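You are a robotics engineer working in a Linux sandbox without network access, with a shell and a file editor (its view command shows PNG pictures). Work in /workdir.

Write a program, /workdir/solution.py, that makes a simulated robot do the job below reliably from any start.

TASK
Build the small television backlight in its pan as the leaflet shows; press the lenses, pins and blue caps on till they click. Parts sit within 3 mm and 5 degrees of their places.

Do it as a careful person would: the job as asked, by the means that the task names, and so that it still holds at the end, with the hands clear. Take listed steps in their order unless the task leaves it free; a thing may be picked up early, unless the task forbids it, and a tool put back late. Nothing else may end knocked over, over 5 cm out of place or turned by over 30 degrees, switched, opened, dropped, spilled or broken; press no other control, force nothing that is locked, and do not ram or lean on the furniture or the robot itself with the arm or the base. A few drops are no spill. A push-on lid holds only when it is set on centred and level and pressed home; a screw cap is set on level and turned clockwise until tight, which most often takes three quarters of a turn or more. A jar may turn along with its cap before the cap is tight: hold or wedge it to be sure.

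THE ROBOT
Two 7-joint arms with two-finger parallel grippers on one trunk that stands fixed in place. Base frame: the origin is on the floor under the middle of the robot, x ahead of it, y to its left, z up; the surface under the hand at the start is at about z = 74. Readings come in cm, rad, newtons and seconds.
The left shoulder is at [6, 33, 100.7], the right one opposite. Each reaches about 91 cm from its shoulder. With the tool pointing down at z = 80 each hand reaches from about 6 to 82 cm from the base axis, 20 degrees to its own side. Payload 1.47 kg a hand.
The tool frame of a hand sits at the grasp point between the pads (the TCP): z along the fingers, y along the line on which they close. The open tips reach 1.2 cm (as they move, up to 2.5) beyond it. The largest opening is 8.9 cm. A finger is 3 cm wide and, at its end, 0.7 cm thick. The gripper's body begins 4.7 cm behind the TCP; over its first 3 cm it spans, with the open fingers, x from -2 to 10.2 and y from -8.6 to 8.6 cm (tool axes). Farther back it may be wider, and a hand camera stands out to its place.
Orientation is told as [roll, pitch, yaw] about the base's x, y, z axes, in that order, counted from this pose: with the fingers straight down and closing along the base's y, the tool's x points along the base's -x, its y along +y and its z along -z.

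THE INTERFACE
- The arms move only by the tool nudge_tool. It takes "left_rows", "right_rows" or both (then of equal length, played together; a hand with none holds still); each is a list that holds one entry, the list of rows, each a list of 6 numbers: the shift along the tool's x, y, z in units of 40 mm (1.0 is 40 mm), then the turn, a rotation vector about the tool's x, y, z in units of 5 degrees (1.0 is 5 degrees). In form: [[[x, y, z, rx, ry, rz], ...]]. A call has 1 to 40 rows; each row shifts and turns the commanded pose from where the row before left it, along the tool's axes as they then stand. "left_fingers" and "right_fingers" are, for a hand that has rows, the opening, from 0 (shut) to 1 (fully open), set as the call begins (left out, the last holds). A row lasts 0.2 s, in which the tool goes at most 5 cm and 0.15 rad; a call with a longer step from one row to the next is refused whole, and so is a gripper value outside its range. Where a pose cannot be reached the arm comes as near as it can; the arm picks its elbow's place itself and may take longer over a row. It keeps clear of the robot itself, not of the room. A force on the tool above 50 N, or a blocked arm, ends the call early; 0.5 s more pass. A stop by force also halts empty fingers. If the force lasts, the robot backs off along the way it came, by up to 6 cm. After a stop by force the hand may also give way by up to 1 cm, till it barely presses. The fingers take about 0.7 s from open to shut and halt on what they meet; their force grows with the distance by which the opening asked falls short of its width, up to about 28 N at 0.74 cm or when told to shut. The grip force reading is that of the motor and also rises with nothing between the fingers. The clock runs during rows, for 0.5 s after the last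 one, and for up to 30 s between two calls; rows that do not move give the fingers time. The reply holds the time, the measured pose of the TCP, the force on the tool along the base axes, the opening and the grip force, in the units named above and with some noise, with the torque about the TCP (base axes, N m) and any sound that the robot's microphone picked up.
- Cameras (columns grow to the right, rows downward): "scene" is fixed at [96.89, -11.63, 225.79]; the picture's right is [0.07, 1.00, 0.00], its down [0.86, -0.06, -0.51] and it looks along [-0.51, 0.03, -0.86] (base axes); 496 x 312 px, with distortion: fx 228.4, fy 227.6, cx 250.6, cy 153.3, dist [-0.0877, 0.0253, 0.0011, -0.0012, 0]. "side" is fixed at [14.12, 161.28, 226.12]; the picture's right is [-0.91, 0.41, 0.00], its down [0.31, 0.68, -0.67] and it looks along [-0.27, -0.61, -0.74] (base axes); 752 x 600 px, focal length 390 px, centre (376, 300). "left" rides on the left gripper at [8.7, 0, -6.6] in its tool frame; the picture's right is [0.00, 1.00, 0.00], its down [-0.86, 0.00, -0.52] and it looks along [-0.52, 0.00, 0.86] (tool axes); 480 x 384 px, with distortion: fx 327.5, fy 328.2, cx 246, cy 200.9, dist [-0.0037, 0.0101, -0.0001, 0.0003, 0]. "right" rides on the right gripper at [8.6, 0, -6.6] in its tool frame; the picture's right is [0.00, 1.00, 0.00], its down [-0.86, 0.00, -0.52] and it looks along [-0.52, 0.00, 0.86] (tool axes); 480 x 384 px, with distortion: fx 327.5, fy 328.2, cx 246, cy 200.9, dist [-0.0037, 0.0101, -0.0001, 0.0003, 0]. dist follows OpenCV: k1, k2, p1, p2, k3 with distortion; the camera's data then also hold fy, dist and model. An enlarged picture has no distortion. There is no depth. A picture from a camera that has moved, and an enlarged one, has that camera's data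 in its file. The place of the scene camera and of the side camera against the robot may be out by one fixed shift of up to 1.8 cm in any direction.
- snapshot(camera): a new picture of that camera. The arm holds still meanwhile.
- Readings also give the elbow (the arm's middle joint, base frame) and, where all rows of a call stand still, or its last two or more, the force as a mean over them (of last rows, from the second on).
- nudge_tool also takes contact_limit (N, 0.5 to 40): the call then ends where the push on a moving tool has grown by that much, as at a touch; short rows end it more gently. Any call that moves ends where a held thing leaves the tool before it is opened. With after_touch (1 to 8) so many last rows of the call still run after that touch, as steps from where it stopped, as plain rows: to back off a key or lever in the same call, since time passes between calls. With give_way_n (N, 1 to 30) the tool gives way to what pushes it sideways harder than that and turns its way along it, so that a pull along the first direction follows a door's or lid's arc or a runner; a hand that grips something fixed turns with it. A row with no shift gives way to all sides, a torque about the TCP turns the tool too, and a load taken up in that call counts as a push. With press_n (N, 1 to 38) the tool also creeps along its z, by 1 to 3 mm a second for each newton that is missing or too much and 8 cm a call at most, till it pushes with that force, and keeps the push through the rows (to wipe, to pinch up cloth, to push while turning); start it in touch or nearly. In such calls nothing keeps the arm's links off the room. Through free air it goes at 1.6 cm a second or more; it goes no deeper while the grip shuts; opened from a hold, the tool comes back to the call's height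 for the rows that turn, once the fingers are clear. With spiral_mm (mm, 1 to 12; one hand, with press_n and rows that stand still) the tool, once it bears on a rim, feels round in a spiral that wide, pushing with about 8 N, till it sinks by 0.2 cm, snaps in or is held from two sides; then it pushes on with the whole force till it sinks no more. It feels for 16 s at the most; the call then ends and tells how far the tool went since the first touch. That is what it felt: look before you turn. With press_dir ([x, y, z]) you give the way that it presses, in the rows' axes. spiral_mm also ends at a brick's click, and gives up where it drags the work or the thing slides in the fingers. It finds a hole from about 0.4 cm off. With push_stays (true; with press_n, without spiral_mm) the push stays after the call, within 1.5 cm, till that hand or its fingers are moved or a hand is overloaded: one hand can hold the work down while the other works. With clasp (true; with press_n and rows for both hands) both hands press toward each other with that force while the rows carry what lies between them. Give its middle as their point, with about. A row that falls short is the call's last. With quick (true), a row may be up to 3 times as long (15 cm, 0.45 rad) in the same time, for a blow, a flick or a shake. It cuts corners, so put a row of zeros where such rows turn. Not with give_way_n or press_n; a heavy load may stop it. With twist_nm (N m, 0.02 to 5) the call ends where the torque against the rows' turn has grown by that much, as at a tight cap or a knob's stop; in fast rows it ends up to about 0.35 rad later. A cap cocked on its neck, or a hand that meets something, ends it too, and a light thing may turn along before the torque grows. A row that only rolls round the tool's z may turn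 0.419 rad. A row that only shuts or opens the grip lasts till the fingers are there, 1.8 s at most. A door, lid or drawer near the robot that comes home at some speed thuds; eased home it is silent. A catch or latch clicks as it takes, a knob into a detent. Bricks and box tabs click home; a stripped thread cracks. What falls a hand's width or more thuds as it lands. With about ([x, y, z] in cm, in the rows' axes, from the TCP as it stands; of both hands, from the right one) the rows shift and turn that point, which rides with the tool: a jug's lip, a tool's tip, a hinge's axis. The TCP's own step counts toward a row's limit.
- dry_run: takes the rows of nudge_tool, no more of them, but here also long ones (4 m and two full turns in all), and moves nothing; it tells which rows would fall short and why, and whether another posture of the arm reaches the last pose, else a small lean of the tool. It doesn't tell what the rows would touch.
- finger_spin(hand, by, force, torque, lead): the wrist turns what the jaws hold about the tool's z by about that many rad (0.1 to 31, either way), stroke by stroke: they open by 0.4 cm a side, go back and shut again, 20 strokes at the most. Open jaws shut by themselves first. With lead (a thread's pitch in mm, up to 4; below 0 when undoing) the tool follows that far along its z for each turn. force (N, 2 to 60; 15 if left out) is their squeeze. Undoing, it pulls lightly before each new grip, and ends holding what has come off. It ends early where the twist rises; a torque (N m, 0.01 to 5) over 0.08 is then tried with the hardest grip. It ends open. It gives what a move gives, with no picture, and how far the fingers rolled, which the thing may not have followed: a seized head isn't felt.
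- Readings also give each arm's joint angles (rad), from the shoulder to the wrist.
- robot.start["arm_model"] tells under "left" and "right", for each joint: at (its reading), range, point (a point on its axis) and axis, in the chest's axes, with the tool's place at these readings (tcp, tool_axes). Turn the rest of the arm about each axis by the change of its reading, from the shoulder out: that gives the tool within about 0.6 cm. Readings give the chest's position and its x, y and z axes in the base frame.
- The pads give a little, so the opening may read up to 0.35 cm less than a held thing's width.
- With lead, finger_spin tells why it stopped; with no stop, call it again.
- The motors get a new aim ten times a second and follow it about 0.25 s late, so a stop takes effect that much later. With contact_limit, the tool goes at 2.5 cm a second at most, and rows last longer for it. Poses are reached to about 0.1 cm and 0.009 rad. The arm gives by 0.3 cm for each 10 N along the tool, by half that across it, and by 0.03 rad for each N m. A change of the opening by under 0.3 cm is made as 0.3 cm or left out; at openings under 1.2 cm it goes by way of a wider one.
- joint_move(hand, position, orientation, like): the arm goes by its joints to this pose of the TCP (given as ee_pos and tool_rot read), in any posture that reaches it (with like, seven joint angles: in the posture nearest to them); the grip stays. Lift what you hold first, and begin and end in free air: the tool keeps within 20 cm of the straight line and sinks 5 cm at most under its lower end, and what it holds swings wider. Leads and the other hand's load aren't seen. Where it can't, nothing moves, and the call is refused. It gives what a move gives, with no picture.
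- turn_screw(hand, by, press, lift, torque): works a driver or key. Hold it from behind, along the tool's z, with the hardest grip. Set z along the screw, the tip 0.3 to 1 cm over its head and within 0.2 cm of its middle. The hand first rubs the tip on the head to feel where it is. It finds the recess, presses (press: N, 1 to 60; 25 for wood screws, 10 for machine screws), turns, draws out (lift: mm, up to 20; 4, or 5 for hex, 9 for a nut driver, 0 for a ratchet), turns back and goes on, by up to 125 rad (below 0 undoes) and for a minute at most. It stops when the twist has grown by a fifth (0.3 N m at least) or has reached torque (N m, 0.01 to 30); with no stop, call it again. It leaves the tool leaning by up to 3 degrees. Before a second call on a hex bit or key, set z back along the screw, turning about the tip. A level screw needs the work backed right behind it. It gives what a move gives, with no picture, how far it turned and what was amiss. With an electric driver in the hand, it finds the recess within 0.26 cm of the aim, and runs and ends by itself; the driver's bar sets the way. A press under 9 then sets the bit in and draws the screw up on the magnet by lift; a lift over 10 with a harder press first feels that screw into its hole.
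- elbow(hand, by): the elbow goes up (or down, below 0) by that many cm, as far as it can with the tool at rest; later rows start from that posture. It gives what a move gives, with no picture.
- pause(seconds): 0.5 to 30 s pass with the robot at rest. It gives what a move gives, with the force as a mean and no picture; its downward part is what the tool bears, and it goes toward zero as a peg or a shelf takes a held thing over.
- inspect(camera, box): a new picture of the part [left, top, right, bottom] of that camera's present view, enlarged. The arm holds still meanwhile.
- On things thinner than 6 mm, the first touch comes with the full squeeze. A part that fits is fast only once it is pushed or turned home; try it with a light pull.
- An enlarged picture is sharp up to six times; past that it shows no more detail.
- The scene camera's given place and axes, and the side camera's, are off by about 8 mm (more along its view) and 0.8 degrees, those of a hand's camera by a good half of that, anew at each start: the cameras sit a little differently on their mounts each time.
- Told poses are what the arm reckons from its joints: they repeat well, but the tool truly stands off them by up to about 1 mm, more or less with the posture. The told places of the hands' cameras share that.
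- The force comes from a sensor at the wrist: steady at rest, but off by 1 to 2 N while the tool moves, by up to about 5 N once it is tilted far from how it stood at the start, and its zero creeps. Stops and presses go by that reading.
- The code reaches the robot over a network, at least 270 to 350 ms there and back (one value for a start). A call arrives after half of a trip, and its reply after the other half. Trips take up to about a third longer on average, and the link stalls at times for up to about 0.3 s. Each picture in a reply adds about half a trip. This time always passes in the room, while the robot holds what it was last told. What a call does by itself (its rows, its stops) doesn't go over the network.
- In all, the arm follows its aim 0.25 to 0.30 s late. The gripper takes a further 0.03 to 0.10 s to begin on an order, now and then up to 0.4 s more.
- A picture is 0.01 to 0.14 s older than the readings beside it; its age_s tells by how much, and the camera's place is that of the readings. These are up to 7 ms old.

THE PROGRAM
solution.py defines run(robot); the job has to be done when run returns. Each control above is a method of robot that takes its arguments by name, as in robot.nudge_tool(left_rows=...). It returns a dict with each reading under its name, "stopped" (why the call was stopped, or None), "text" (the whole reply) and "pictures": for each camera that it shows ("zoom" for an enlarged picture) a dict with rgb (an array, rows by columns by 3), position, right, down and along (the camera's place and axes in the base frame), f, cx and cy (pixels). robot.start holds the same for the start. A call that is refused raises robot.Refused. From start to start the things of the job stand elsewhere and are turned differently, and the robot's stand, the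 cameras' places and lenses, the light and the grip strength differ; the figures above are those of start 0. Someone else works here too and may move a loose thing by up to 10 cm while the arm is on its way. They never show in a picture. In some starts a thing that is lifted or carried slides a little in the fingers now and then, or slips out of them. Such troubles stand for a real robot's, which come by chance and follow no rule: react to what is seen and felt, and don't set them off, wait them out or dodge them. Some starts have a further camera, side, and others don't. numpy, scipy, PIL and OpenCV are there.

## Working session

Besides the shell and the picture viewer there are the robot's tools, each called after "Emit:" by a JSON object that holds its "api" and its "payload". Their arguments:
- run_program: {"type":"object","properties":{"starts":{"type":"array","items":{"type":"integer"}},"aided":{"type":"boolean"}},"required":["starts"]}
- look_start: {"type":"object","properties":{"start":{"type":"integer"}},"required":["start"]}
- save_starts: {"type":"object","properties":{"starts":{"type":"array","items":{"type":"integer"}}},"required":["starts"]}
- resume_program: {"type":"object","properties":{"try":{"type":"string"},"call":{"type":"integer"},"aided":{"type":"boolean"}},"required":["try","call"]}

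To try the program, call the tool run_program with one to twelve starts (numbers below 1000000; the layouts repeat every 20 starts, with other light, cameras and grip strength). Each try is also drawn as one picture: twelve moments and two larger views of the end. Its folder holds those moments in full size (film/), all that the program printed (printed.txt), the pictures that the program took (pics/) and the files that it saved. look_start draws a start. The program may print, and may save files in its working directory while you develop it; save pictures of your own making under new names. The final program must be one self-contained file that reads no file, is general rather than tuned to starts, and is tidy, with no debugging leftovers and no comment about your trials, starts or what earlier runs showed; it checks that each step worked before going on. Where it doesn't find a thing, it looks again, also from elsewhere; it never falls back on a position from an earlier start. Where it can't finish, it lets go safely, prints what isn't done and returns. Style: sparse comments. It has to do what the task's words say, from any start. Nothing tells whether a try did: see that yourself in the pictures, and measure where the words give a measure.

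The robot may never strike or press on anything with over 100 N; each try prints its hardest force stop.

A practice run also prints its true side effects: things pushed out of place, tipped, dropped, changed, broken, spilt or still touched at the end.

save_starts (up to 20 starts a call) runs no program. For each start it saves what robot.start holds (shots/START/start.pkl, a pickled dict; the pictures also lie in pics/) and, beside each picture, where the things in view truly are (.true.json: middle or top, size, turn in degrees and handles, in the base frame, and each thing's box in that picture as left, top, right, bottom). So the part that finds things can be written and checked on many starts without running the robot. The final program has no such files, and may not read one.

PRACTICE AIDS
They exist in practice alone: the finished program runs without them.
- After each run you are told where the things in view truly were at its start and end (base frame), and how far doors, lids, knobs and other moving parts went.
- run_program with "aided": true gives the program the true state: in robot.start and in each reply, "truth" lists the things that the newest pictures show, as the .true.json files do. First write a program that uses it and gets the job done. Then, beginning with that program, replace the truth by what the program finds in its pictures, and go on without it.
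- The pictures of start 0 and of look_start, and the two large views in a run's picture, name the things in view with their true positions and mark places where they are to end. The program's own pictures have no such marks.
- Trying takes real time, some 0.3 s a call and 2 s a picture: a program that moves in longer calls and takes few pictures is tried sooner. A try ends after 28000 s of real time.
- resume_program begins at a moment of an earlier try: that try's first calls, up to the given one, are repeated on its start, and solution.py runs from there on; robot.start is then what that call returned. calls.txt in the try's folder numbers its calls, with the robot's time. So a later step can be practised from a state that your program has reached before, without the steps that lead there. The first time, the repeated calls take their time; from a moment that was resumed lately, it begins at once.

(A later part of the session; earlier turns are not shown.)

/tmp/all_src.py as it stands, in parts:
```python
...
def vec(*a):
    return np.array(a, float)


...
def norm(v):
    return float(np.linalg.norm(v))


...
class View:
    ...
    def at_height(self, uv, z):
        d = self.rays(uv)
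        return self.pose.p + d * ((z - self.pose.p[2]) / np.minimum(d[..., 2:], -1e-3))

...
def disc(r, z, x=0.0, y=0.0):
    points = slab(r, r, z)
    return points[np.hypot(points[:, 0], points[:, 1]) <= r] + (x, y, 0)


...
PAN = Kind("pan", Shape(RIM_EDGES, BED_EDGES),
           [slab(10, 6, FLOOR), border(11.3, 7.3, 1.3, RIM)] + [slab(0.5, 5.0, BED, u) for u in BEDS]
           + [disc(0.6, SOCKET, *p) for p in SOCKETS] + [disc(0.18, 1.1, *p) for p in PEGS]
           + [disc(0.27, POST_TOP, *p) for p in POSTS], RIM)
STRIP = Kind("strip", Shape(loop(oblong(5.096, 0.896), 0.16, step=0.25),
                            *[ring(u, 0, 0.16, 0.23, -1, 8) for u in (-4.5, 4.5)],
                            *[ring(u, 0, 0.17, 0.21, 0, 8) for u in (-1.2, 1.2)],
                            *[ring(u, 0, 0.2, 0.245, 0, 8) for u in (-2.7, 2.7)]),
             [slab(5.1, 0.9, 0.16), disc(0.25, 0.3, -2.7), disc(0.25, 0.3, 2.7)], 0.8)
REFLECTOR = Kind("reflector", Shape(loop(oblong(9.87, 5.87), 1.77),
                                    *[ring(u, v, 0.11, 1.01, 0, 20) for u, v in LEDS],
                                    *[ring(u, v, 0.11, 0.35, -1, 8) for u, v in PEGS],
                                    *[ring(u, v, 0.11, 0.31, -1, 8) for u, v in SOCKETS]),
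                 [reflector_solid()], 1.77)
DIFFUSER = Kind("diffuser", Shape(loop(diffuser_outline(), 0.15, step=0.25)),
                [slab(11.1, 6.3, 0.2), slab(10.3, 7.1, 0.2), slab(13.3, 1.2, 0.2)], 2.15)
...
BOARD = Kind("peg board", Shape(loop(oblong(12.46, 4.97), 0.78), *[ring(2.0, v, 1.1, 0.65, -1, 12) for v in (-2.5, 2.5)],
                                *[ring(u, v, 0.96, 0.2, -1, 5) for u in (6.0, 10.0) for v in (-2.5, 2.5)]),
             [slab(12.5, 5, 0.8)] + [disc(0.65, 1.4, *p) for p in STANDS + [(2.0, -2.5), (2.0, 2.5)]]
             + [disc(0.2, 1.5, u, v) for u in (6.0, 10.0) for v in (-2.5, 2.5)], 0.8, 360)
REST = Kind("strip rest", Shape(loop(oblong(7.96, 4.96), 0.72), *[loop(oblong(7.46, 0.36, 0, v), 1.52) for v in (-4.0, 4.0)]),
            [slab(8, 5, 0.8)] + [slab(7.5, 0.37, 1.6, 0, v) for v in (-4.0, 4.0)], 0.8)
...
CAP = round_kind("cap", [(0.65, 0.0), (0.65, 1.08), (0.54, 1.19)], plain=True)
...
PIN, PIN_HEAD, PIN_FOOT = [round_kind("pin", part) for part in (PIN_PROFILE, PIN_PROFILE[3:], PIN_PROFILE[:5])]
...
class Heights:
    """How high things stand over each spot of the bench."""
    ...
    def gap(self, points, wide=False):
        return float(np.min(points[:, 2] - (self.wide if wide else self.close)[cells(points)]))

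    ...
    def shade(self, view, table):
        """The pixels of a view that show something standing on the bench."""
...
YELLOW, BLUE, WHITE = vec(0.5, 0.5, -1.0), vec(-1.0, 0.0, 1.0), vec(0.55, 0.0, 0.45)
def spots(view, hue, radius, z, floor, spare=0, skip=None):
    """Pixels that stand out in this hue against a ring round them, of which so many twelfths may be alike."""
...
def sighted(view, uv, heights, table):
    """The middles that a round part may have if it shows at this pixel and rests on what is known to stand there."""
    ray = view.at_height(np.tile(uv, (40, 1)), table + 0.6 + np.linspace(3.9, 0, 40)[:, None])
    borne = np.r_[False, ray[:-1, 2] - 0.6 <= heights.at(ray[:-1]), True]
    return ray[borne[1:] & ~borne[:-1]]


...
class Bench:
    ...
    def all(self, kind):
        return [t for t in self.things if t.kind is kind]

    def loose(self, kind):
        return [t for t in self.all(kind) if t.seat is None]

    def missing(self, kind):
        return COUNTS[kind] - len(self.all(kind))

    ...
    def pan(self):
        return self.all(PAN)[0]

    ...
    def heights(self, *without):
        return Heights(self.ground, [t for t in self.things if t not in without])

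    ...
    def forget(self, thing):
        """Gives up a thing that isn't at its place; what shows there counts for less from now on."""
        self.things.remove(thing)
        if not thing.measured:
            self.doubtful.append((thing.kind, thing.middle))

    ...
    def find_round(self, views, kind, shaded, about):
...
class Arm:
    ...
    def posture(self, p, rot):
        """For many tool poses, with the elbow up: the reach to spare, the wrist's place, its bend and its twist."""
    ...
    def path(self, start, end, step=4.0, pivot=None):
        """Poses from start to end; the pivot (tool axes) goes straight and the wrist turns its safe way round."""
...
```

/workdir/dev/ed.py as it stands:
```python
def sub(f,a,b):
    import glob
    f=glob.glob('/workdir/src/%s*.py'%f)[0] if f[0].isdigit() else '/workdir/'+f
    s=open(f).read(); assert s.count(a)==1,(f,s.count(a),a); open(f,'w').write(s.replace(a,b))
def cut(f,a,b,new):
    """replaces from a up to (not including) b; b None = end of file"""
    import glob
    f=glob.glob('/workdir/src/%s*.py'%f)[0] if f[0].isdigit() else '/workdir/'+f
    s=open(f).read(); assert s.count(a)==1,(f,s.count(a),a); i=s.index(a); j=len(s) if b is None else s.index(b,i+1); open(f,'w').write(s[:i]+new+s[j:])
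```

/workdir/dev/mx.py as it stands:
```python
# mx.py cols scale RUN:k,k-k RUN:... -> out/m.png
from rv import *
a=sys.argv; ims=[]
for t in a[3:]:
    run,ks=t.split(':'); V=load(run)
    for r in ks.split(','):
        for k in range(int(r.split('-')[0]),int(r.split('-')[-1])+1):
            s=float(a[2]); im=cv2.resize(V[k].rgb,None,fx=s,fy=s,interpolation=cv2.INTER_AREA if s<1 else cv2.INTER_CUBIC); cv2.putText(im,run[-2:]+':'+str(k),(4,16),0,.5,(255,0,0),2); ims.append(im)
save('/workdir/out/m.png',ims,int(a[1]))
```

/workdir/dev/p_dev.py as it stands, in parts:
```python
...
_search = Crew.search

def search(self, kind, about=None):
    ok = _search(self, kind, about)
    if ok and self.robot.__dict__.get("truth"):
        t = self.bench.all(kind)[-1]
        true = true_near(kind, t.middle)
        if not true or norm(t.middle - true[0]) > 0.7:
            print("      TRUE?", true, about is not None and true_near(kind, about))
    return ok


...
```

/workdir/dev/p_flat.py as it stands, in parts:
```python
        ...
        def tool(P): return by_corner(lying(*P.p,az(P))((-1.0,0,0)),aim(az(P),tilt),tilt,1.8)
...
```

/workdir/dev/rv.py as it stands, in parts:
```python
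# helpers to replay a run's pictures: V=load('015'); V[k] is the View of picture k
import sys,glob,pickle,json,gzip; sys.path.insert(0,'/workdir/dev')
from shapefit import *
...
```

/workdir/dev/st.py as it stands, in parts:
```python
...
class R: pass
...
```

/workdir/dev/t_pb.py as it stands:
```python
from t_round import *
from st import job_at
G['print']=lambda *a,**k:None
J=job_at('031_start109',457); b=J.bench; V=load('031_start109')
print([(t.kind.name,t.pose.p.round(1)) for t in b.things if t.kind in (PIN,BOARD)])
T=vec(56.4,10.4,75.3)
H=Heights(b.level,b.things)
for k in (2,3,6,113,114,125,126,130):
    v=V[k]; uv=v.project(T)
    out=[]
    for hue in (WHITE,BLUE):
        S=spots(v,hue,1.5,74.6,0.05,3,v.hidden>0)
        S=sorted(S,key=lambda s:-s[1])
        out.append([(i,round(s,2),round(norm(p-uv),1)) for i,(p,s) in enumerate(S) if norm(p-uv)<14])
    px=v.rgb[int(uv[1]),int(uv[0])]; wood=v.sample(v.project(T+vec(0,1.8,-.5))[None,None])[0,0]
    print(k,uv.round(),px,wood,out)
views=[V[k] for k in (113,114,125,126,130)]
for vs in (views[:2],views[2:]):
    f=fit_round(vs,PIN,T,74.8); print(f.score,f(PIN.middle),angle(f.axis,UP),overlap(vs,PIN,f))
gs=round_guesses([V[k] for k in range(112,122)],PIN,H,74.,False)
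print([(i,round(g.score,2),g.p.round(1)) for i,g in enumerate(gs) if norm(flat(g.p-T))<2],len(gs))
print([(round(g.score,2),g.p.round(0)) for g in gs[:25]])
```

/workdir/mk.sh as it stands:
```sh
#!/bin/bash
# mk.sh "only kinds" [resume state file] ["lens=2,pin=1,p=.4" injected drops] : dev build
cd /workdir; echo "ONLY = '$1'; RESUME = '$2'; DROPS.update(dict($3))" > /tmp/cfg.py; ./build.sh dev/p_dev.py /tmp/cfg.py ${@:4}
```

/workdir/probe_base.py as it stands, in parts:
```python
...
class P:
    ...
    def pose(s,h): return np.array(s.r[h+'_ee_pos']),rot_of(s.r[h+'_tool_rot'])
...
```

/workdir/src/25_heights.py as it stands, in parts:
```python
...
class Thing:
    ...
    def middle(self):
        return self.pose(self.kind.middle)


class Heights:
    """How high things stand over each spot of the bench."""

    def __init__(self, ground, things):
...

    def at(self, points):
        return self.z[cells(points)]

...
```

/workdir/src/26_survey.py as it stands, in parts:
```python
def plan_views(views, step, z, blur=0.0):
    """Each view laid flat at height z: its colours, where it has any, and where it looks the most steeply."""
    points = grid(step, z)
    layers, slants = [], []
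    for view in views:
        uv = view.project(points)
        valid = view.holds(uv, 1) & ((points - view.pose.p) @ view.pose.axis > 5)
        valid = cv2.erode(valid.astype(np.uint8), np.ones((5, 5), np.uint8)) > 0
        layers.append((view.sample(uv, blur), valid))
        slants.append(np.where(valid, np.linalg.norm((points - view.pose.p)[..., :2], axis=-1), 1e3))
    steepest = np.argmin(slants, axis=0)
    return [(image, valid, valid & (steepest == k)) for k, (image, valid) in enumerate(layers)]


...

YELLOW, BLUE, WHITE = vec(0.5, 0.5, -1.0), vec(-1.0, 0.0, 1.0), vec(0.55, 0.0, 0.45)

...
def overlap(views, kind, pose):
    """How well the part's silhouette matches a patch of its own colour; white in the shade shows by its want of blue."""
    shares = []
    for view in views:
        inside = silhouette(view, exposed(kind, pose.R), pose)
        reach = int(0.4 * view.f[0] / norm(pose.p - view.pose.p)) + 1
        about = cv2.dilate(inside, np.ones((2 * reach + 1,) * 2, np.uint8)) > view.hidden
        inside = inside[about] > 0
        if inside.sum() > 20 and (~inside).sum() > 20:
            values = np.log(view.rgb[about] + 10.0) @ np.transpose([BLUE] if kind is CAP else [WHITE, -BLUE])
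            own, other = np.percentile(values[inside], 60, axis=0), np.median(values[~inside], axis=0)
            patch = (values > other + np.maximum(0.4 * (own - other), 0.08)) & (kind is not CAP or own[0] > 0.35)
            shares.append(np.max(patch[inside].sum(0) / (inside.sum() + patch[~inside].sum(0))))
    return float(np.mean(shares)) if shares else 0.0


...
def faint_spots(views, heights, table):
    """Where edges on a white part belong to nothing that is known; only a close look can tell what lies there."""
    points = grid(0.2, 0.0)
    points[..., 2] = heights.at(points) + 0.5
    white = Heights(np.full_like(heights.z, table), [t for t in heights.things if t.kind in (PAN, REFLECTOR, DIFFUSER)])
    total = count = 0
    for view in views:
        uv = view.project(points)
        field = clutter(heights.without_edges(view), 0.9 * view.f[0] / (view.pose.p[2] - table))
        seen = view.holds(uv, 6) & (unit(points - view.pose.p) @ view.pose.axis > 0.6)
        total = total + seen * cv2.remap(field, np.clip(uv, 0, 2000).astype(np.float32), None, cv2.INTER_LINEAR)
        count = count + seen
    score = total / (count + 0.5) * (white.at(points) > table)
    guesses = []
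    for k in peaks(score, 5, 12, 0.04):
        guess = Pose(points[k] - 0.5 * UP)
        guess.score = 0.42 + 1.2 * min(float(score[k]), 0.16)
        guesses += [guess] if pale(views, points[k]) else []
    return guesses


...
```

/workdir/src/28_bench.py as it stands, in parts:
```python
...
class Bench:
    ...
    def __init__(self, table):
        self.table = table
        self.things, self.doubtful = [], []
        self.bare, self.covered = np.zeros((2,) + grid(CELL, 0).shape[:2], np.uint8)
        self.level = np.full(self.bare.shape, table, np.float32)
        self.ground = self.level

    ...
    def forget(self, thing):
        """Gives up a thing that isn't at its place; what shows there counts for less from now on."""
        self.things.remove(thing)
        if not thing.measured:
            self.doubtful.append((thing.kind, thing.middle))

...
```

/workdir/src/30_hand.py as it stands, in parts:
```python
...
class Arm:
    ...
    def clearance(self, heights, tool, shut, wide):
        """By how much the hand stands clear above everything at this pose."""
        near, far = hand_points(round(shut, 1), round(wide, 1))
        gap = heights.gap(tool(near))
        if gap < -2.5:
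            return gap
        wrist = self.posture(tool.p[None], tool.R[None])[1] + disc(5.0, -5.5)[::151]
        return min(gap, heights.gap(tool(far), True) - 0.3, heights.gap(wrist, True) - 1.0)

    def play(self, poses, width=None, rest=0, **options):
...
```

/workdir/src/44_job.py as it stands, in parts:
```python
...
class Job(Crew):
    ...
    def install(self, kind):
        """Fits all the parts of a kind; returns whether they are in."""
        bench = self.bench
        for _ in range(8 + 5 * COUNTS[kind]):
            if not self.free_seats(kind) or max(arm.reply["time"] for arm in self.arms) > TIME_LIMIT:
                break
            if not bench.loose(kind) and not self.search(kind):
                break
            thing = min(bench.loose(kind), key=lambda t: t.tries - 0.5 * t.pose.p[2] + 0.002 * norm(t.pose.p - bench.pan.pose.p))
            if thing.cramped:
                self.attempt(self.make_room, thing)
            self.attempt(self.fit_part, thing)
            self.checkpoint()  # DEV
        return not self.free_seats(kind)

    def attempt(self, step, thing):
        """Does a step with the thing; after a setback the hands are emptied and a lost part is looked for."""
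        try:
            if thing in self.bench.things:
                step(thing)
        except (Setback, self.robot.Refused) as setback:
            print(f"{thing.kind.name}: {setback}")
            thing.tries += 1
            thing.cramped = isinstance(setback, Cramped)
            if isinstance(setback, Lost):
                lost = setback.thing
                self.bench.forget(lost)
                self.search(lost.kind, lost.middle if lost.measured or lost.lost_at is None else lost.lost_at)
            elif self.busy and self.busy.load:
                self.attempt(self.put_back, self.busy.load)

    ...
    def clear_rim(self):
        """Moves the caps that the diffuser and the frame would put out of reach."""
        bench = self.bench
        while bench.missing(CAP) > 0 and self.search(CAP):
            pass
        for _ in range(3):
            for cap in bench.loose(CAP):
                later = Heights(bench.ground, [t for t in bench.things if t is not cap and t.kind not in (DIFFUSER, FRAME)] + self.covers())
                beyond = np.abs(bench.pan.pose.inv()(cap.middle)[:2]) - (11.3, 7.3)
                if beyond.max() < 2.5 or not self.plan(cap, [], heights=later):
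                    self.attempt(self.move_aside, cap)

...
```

View /workdir/out/m.png

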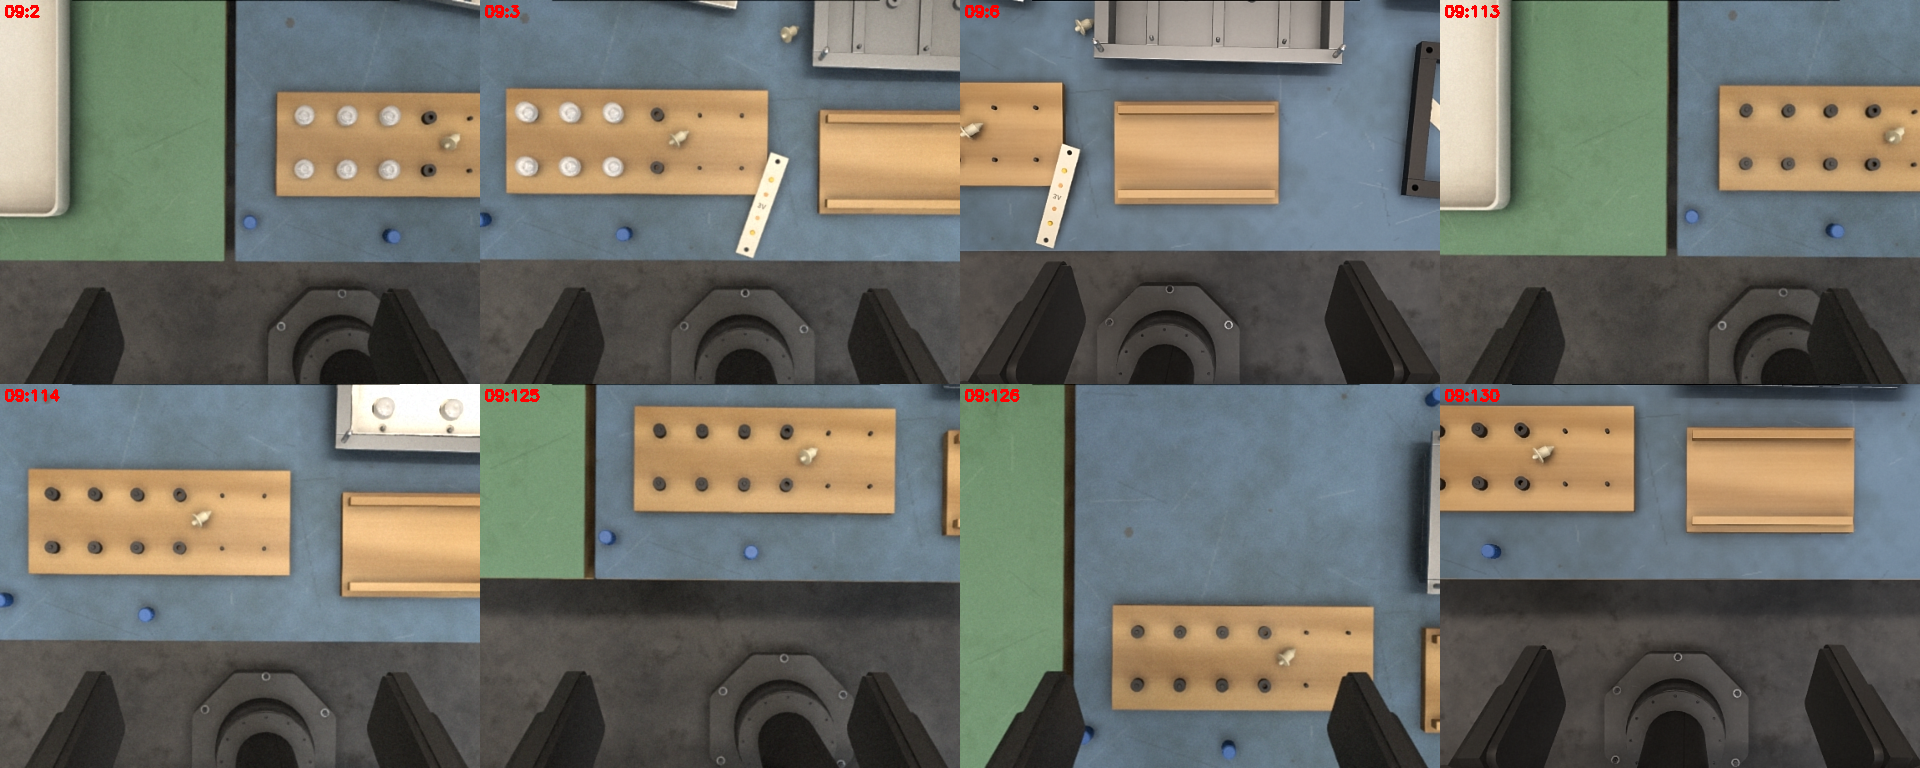

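```bash
cd /workdir/dev && cat > /tmp/e1.py <<'EOF'
import sys; sys.path.insert(0,'/workdir/dev')
from ed import *
# 1: pale parts on wood
sub('26','''YELLOW, BLUE, WHITE = vec(0.5, 0.5, -1.0), vec(-1.0, 0.0, 1.0), vec(0.55, 0.0, 0.45)''',
'''YELLOW, BLUE, WHITE, ON_WOOD = vec(0.5, 0.5, -1.0), vec(-1.0, 0.0, 1.0), vec(0.55, 0.0, 0.45), vec(-0.2, 0.0, 1.0)''')
sub('26','''np.transpose([BLUE] if kind is CAP else [WHITE, -BLUE])
            own, other = np.percentile(values[inside], 60, axis=0), np.median(values[~inside], axis=0)
            patch = (values > other + np.maximum(0.4 * (own - other), 0.08)) & (kind is not CAP or own[0] > 0.35)
''','''np.transpose([BLUE] if kind is CAP else [WHITE, -BLUE, ON_WOOD])
            own, other = np.percentile(values[inside], 60, axis=0), np.median(values[~inside], axis=0)
            telling = own[0] > 0.35 if kind is CAP else np.array([True, True, other[1] > 0.35])
            patch = (values > other + np.maximum(0.4 * (own - other), 0.08)) & telling
''')
sub('26','''    for view in views:
        skip = (view.hidden > 0) | (shaded and heights.shade(view, table))
        for uv, strength in spots(view, hue, radius, table + 0.6, 0.14, 3, skip):
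            places = [view.at_height(uv, table + 0.6)] if shaded else sighted(view, uv, heights, table)
''','''    wood = heights.only(BOARD, REST)
    for view in views:
        skip = (view.hidden > 0) | (shaded and heights.shade(view, table))
        found = [(spot, not shaded) for spot in spots(view, hue, radius, table + 0.6, 0.14, 3, skip)]
        if kind is not CAP and wood.shade(view, table).any():
            found += [(spot, True) for spot in spots(view, ON_WOOD, radius, table + 1.4, 0.17, 3, ~wood.shade(view, table))]
        for (uv, strength), raised in found:
            places = sighted(view, uv, heights, table) if raised else [view.at_height(uv, table + 0.6)]
''')
sub('26','''    white = Heights(np.full_like(heights.z, table), [t for t in heights.things if t.kind in (PAN, REFLECTOR, DIFFUSER)])
''','''    white = heights.only(PAN, REFLECTOR, DIFFUSER)
''')
sub('25','''    def at(self, points):
''','''    def only(self, *kinds):
        return Heights(np.full_like(self.z, self.z.min()), [t for t in self.things if t.kind in kinds])

    def at(self, points):
''')
# 2: candidates
sub('44','''            if not bench.loose(kind) and not self.search(kind):
                break
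            thing = min(bench.loose(kind), key=lambda t: t.tries - 0.5 * t.pose.p[2] + 0.002 * norm(t.pose.p - bench.pan.pose.p))
''','''            if not bench.loose(kind) and not self.search(kind):
                break
            merit = lambda t: 0.5 * t.pose.p[2] if kind is STRIP else 0.9 * t.sure
            thing = min(bench.loose(kind), key=lambda t: t.tries - merit(t) + 0.002 * norm(t.pose.p - bench.pan.pose.p))
''')
sub('44','''                lost = setback.thing
                self.bench.forget(lost)
                self.search(lost.kind, lost.middle if lost.measured or lost.lost_at is None else lost.lost_at)
''','''                self.bench.forget(setback.thing)
                if setback.thing.sure:
                    self.search(setback.thing.kind)
''')
sub('25','''        return self.pose(self.kind.middle)
''','''        return self.pose(self.kind.middle)

    @property
    def sure(self):
        return self.measured or self.pose.score > 0.62
''')
sub('28','''        self.things, self.doubtful = [], []
''','''        self.things, self.doubtful, self.last_seen = [], [], {}
''')
sub('28','''        self.things.remove(thing)
''','''        self.things.remove(thing)
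        self.last_seen[thing.kind] = thing.middle if thing.measured or thing.lost_at is None else thing.lost_at
''')
sub('40','''    def search(self, kind, about=None):
        """Looks for parts of this kind, first about a point and then all over the bench; returns whether any turned up."""
        bench, views, known = self.bench, [], len(self.bench.all(kind))
        nearby, misled = [], 0
''','''    def search(self, kind):
        """Looks for parts of this kind, first where one got lost and then all over the bench; returns whether any turned up."""
        bench, views, known = self.bench, [], len(self.bench.all(kind))
        nearby, misled, about = [], 0, bench.last_seen.get(kind)
''')
sub('44','''        while bench.missing(CAP) > 0 and self.search(CAP):
            pass
        for _ in range(3):
''','''        for _ in range(3):
            while bench.missing(CAP) > 0 and self.search(CAP):
                pass
''')
sub('dev/p_dev.py','''def search(self, kind, about=None):
    ok = _search(self, kind, about)
''','''def search(self, kind):
    about = self.bench.last_seen.get(kind)
    ok = _search(self, kind)
''')
# 4: wrist
sub('30','''        wrist = self.posture(tool.p[None], tool.R[None])[1] + disc(5.0, -5.5)[::151]
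        return min(gap, heights.gap(tool(far), True) - 0.3, heights.gap(wrist, True) - 1.0)
''','''        _, wrists, bend, _ = self.posture(tool.p[None], tool.R[None])
        if bend[0] < 35:
            wrists = np.vstack([wrists, tool((-7.6, 0, -24.68))])
        wrist = np.vstack(wrists[:, None] + disc(5.0, -5.5)[::151])
        return min(gap, heights.gap(tool(far), True) - 0.3, heights.gap(wrist, True) - 1.0)
''')
EOF
python3 /tmp/e1.py && cd /workdir && ./mk.sh "" && cd dev && cat >> t_pb.py <<'EOF'
for ks in (range(1,11),range(112,122)):
    b.things=[t for t in b.things if t.kind is not PIN]
    for shaded in (True,False):
        F=b.find_round([V[k] for k in ks],PIN,shaded,None)
        print(shaded,[(round(g.score,2),g.p.round(0)) for g in sorted(F,key=lambda g:-g.score)[:6]])
EOF
OMP_NUM_THREADS=1 python3 t_pb.py | tail -9; sed -n 1,200p ../short.sh; grep -n "frame" -A60 ../runs/031_start108/printed.txt | grep -v "(pic" | tail -70 | cut -c1-220
```

```text
2590 lines
130 [102.  67.] [232 211 174] [187.969 143.906  94.062] [[(0, 0.2, 0.9)], [(4, 0.3, 2.1)]]
0.6746602339773666 [56.245 10.297 75.369] 107.41667929713506 0.7111741799221174
0.7158023043562539 [56.281 10.28  75.326] 104.70218518155393 0.7503631464690139
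[(9, 0.33, array([56.4, 10.5, 75.3]))] 61
[(0.55, array([ 68., -51.,  75.])), (0.54, array([ 59., -19.,  75.])), (0.42, array([ 89., -29.,  75.])), (0.42, array([ 89., -31.,  75.])), (0.4, array([ 87., -76.,  75.])), (0.39, array([ 89., -35.,  75.])), (0.39, array([ 90., -12.,  75.])), (0.35, array([ 90., -13.,  75.])), (0.34, array([ 76., -27.,  77.])), (0.33, array([56., 10., 75.])), (0.32, array([ 89., -43.,  75.])), (0.32, array([ 90., -15.,  75.])), (0.31, array([62., -5., 75.])), (0.31, array([ 74., -53.,  77.])), (0.3, array([ 58., -37.,  75.])), (0.29, array([61., 26., 75.])), (0.25, array([ 66., -23.,  75.])), (0.24, array([ 74., -54.,  75.])), (0.23, array([ 58., -65.,  75.])), (0.23, array([ 74., -61.,  75.])), (0.23, array([ 45., -58.,  75.])), (0.23, array([ 64., -23.,  75.])), (0.23, array([ 74., -65.,  75.])), (0.22, array([ 45., -56.,  75.])), (0.22, array([ 49., -19.,  75.]))]
True [(np.float64(0.61), array([58., 16., 76.])), (np.float64(0.6), array([59., 25., 75.])), (np.float64(0.59), array([53., 20., 75.])), (np.float64(0.59), array([53., 16., 75.])), (np.float64(0.59), array([54., 24., 76.])), (np.float64(0.58), array([59., 20., 76.]))]
False [(np.float64(0.67), array([56., 11., 76.])), (np.float64(0.61), array([58., 16., 76.])), (np.float64(0.6), array([59., 25., 75.])), (np.float64(0.59), array([53., 20., 75.])), (np.float64(0.59), array([53., 16., 75.])), (np.float64(0.59), array([54., 24., 76.]))]
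True [(np.float64(0.85), array([ 58., -36.,  75.])), (np.float64(0.68), array([56., 11., 76.])), (np.float64(0.4), array([61., 26., 75.])), (np.float64(0.33), array([ 50., -18.,  76.])), (np.float64(0.24), array([ 59., -18.,  75.])), (np.float64(0.21), array([ 83., -31.,  75.]))]
False [(np.float64(0.85), array([ 58., -36.,  75.])), (np.float64(0.68), array([56., 11., 76.])), (0.49, array([ 65., -22.,  75.])), (0.48, array([ 74., -22.,  75.])), (0.48, array([ 77., -28.,  76.])), (0.47, array([ 74., -53.,  76.]))]
#!/bin/bash
W=${W:-150} ./show.sh $1 | grep -v -E '^ *(aim|sway|down|pan |seat |press|level)|hold firm|^ *$|heard: snap|^#[0-9]* pan|untangle' | sed -e 's/array(//g; s/np.float64//g; s/## checkpoint/##/'
378-      sway 1.38 [-1.6  0.4  4.3]
379-      down 1.19 [0.6 0.5 0.1]
381-      hold firm 0.68 [0.09 0.34 0.  ] 1.13 loose 0.78 [0.12 0.29 0.18] [-1.72 -1.61 -1.18]
384-      pan found 0.76 [-0.28  0.16  0.3 ] 90.43830714662982
386-      hold firm 0.67 [-0.01 -0.05  0.  ] 0.06 loose 0.76 [-0.11 -0.05 -0.23] [3.01 0.82 0.76]
387-      pan 0.67 [ 0.05 -0.17  0.06] 0.0 0.0
388-      aim [91.  8. -1.] [-0.06  0.02 -0.06] [-0.1   0.24 -0.06]
389-      sway 1.17 [ 1.   1.  -0.9]
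390-      down 0.48 [1. 1. 0.]
392-      hold firm 0.67 [0.02 0.01 0.  ] 0.06 loose 0.75 [ 0.02  0.1  -0.26] [ 0.05  2.67 -0.01]
395-      pan found 0.69 [-0.05  0.21  0.32] 90.45376455413874
397-      hold firm 0.71 [-0.02 -0.    0.  ] -0.16 loose 0.77 [-0.11 -0.01 -0.04] [2.23 0.07 0.75]
398-      pan 0.86 [ 0.12 -0.18 -0.02] 0.0 0.0
399-      aim [91.  8. -1.] [ 0.04 -0.02 -0.04] [ 0.08  0.12 -0.01]
400-      sway 1.32 [-0.3  0.9 -1. ]
401-      down 0.6 [-0.2  0.5  0.1]
403-      hold firm 0.73 [-0.02 -0.02  0.  ] -0.17 loose 0.78 [-0.09 -0.02 -0.12] [2.1  0.36 0.68]
406-      pan found 0.70 [-0.08  0.16  0.28] 90.57854913762792
408-      hold firm 0.73 [0.02 0.02 0.  ] 0.19 loose 0.77 [-0.05  0.02  0.08] [ 1.45 -0.19  0.2 ]
409-      pan 0.96 [ 0.11 -0.15 -0.02] 0.0 0.0
410-      aim [91.  8. -1.] [ 0.02  0.02 -0.05] [-0.04  0.12 -0.13]
411-      sway 1.22 [ 0.3  1.6 -0.6]
412-      down 0.42 [0.8 1.3 0. ]
414-      hold firm 0.74 [-0.01 -0.    0.  ] -0.08 loose 0.79 [-0.06  0.01 -0.17] [1.67 0.71 0.39]
417-      pan found 0.78 [-0.1   0.13  0.29] 90.56703137222445
418-   set down [ 70.86 -50.86  76.92] [-60.     7.71  -1.44] 0.00011459665254114654
419-## checkpoint 590 t 1240 done 13
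421-      large 0.73 [ 63.   -50.65  74.09] 0.5698505942582717
422-      level 0.7 [ 62.98 -50.65  74.  ]
423:   pick frame right fit 0.4 [ 70.9 -51.3  76.7] [-60.  -0.   0.]
424-      short 0.06 False width 1.60 [0.8 0.7 2.1]
426-      hold firm 0.72 [0.   0.06 0.  ] -0.52 loose 0.73 [ 0.01  0.08 -0.18] [0.85 0.32 0.57]
428-      hold firm 0.73 [ 0.05 -0.04  0.  ] 0.16 loose 0.77 [ 0.04 -0.01  0.11] [ 0.56 -0.13 -0.15]
429-      pan 0.81 [ 0.1  -0.16  0.14] 0.0 0.0
430-      aim [90.  0. -0.] [0.02 0.01 0.04] [-0.23 -0.    0.05]
431-      sway 1.28 [1.3 1.5 0.1]
432-      down 0.7 [1.1 1.2 0. ]
434-      hold firm 0.74 [-0.11 -0.03  0.  ] -0.52 loose 0.82 [-0.04  0.04 -0.51] [0.22 3.03 0.13]
437-      pan found 0.79 [-0.09  0.14  0.3 ] 90.5320286956392
439-      hold firm 0.76 [-0.01 -0.02  0.  ] -0.16 loose 0.82 [ 0.05  0.06 -0.47] [ 0.2   2.83 -0.25]
440-      pan 0.76 [ 0.14 -0.2  -0.05] 0.0 0.0
441-      aim [91.  0. -0.] [ 0.03  0.   -0.05] [ 0.11  0.4  -0.07]
442-      sway 1.22 [ 0.4  1.1 -0.6]
443-      down 0.32 [1.  1.2 1. ]
445-      seated 0.84 pan 1.00 [[0.04, 0.11, 0.22], [0.2, 0.11, 0.22], [0.04, -0.13, 0.12], [0.2, -0.12, 0.12]]
446-## checkpoint 624 t 1315 done 14
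449-      round 0.78 177 0.76 [52.52 -9.53 74.62] [52.51 -9.51 74.6 ]
451-      round 0.78 177 0.76 [52.49 -9.52 74.58] [52.49 -9.52 74.59]
452-   pick cap left fit 2.0 [52.6 -9.6 77.2] [-29.  25.   0.]
453-      short -0.04 False width 1.27 [ 0.7  0.3 -0.3]
455-      hold firm 0.81 [-0.03  0.02  0.  ] 0.0 loose 0.87 [-0.01  0.01 -0.03] [-0.13  2.69 -0.05]
457-      hold firm 0.74 [0.01 0.   0.  ] 0.0 loose 0.76 [ 0.01 -0.01 -0.03] [0.01 2.13 0.01]
459-      pan 0.66 [-0.03 -0.01  0.11] 0.1 0.12
460-      aim [-39.  25.  -0.] [ 0.03 -0.05  0.04] [-0.01  0.15 -0.03]
461-      down 0.54
462-         (nudge_tool 648: ['heard: snap'])
463-      pressed [ 7.3 -3.3 16.9] [ 67.82 -12.67  80.83]
464-      press True [-0.08  0.22 -0.25]
465-## checkpoint 651 t 1368 done 15
468-      round 0.73 87 0.72 [69.66  8.18 74.61] [69.66  8.18 74.63]
470-      round 0.63 88 0.62 [69.65  8.15 74.66] [69.66  8.15 74.66]
471-   pick cap left turn 9.7 [69.9  9.1 76.8] [78. -0.  0.]
472-      short -0.09 False width 1.27 [ 0.4  0.4 -0.6]
474-      hold firm 0.86 [-0.07 -0.14  0.  ] 0.0 loose 0.95 [-0.04  0.02  0.17] [ 0.   -0.26 -0.19]
475-   set down [ 56.62 -32.58  76.54] [-75.  68.   0.] 22.173135841598683
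476-## checkpoint 668 t 1413 done 15
479-      round 0.8 179 0.79 [ 56.92 -30.82  74.7 ] [ 56.92 -30.8   74.68]
481-      round 0.79 1 0.75 [ 56.91 -30.82  74.78] [ 56.92 -30.76  74.69]
482-   pick cap right turn 9.5 [ 57.5 -31.6  76.8] [-59.  -0.   0.]
483-      short -0.05 False width 1.27 [ 1.3  0.6 -0.2]
```

```bash
cd /workdir && grep -v "(pic" runs/031_start104/printed.txt | cut -c1-200 | sed -n 1,140p; cat dev/t_bench.py
```

```text
[('strip', [52.7, -24.1, 74.4]), ('strip', [59.8, -37.3, 74.5]), ('strip', [66.6, 21.7, 75.5]), ('pin', [84.3, -1.0, 74.4]), ('pin', [48.4, 6.4, 74.7]), ('cap', [84.0, 13.7, 73.9]), ('cap', [87.9, -11
## checkpoint 23 t 39 done 0
      untangle [-2.6  -0.22  2.07  2.03  0.34  0.76 -0.37]
      strip 0.81 2 [66.55 21.77 75.45] 21.12898245810788
      level 0.37 [66.63 21.7  75.32]
      grounded 0.08
   pick strip left fit 3.4 [66.5 20.1 78.4] [51. 15. 17.]
      short -0.08 False width 1.80 [ 0.1 -0.2  0.2]
      hold firm 0.78 [-0.   -0.15  0.  ] -0.07 loose 0.78 [ 0.01 -0.15  0.04] [0.72 0.33 0.51]
      hold firm 0.80 [-0.02 -0.01  0.  ] -0.16 loose 0.80 [-0.02 -0.01 -0.02] [-0.73 -0.3  -0.25]
      pan 0.91 [ 0.14  0.25 -0.04] 0.27 0.35
      aim [ 5. 29. -0.] [ 0.05 -0.03  0.  ] [-0.06 -0.09  0.14]
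      sway 0.39 [-1.   0.3  3. ]
      down 0.34 [ 0.  -0.8  0.6]
      seated 0.67 pan 0.90 [[0.01, -0.01, -0.28], [0.01, -0.01, -0.27], [0.01, -0.01, 0.01], [0.01, -0.01, 0.02]]
## checkpoint 47 t 104 done 1
      strip 0.92 2 [ 59.85 -37.33  74.46] 6.0943089489133175
      level 0.52 [ 59.82 -37.32  74.87]
      grounded -0.1
   pick strip right fit 2.0 [ 58.7 -38.2  77.1] [45. 34. -4.]
      short -0.12 False width 1.80 [-0.2  0.1  0.5]
      hold firm 0.91 [ 0.06 -0.06  0.  ] 0.16 loose 0.93 [ 0.06 -0.06  0.05] [-1.83  0.46 -1.19]
      hold firm 0.74 [-0.03 -0.01  0.  ] 0.11 loose 0.79 [-0.02  0.   -0.05] [ 2.63 -2.02  1.32]
      pan 0.94 [-0.07 -0.36  0.1 ] -0.28 0.16
      aim [ 4. 29. -0.] [-0.04  0.01 -0.04] [ 0.01  0.15 -0.18]
      sway 0.11 [ 1.  -0.6  0.5]
      down 0.08 [ 0.1 -0.3  0.9]
      seated 0.79 pan 0.91 [[0.06, 0.08, 0.04], [0.06, 0.08, 0.04], [0.05, 0.08, -0.23], [0.05, 0.08, -0.23]]
## checkpoint 68 t 148 done 2
      strip 0.86 2 [ 52.72 -24.15  74.49] 29.35608234268578
      level 0.37 [ 52.85 -24.1   74.  ]
      grounded -0.01
      strip 0.56 2 [ 52.72 -24.15  74.49] 29.40061619342424
      level 0.3 [ 52.63 -24.08  74.84]
      grounded -0.0
   pick strip left shift 20.7 [ 48.6 -24.6  76.8] [ 5. 28.  2.]
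      short 0.02 True width 0.20 [-0.2 -1.1  3.4]
strip: the fingers didn't close on it
## checkpoint 84 t 180 done 2
      strip 0.91 2 [ 52.84 -23.98  74.41] 32.41868356204717
      level 0.4 [ 53.21 -24.16  74.84]
      grounded -0.11
   pick strip right shift 21.4 [ 48.9 -24.5  76.7] [  7. -15.   5.]
      short 0.08 True width 0.16 [-0.5 -1.3  3.1]
strip: the fingers didn't close on it
## checkpoint 98 t 207 done 2
      strip 0.32 0 [ 53.05 -24.2   73.26] 16.5762905086411
      back 0.36 [ 53.06 -24.21  73.28] 14.617985841743126
      TRUE ([52.9, -24.0, 74.9], 90, -84.0)
strip: it isn't where it was seen
   search strip []
   search strip []
   search strip []
## checkpoint 169 t 347 done 2
   search strip []
   search strip []



                                                                                                                                                                                                        
from shapefit import *
import time,sys
g=globals()
for s in map(int,sys.argv[1:]):
    V,T=survey(s,g); V=[v for v in V if v.tag=='survey']; t0=time.time()
    B=Bench(74.04); tm=[]
    for k in COUNTS:
        t0=time.time()
        if k is LENS: B.chart(V)
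        B.find(V,k); tm.append(round(time.time()-t0,1))
    B.chart(V)
    print(s,tm,'missing',{k.name:B.missing(k) for k in COUNTS if B.missing(k)},[round(float(t.pose.score),2) for t in B.all(STRIP)],[round(float(t.pose.p[2]),2) for t in B.all(LENS)[:2]],flush=True)
    pickle.dump(([(t.kind.name,t.pose.p,t.pose.R) for t in B.things],B.ground,B.bare,B.covered),open(f'/tmp/bench{s}.pkl','wb'))
```

```bash
cd /workdir && grep -n "(pic" runs/031_start104/printed.txt | head -60 | awk '{printf "%s %s %s; ", $1,$3,$5}'; cd dev; python3 mx.py 4 1 031_start104:19-30
```

```text
1: 1 4); 2: 2 6); 3: 3 8); 4: 4 10); 5: 5 13); 6: 6 15); 7: 7 17); 8: 8 19); 9: 9 21); 10: 10 23); 14: 11 29); 15: 12 31); 21: 13 37); 23: 14 40); 25: 15 41); 30: 16 47); 33: 17 50); 34: 18 52); 40: 19 58); 42: 20 61); 44: 21 62); 49: 22 68); 52: 23 70); 53: 24 72); 57: 25 76); 65: 26 87); 66: 27 89); 74: 28 101); 75: 29 103); 80: 30 106); 81: 31 108); 82: 32 110); 84: 33 113); 85: 34 115); 86: 35 117); 87: 36 119); 88: 37 122); 89: 38 124); 90: 39 126); 91: 40 128); 92: 41 130); 93: 42 132); 95: 43 135); 96: 44 137); 97: 45 139); 98: 46 141); 99: 47 143); 100: 48 145); 101: 49 148); 102: 50 150); 103: 51 152); 104: 52 154); 105: 53 156); 106: 54 158); 107: 55 161); 108: 56 163); 109: 57 165); 110: 58 167); 111: 59 169); 114: 60 172); 
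```

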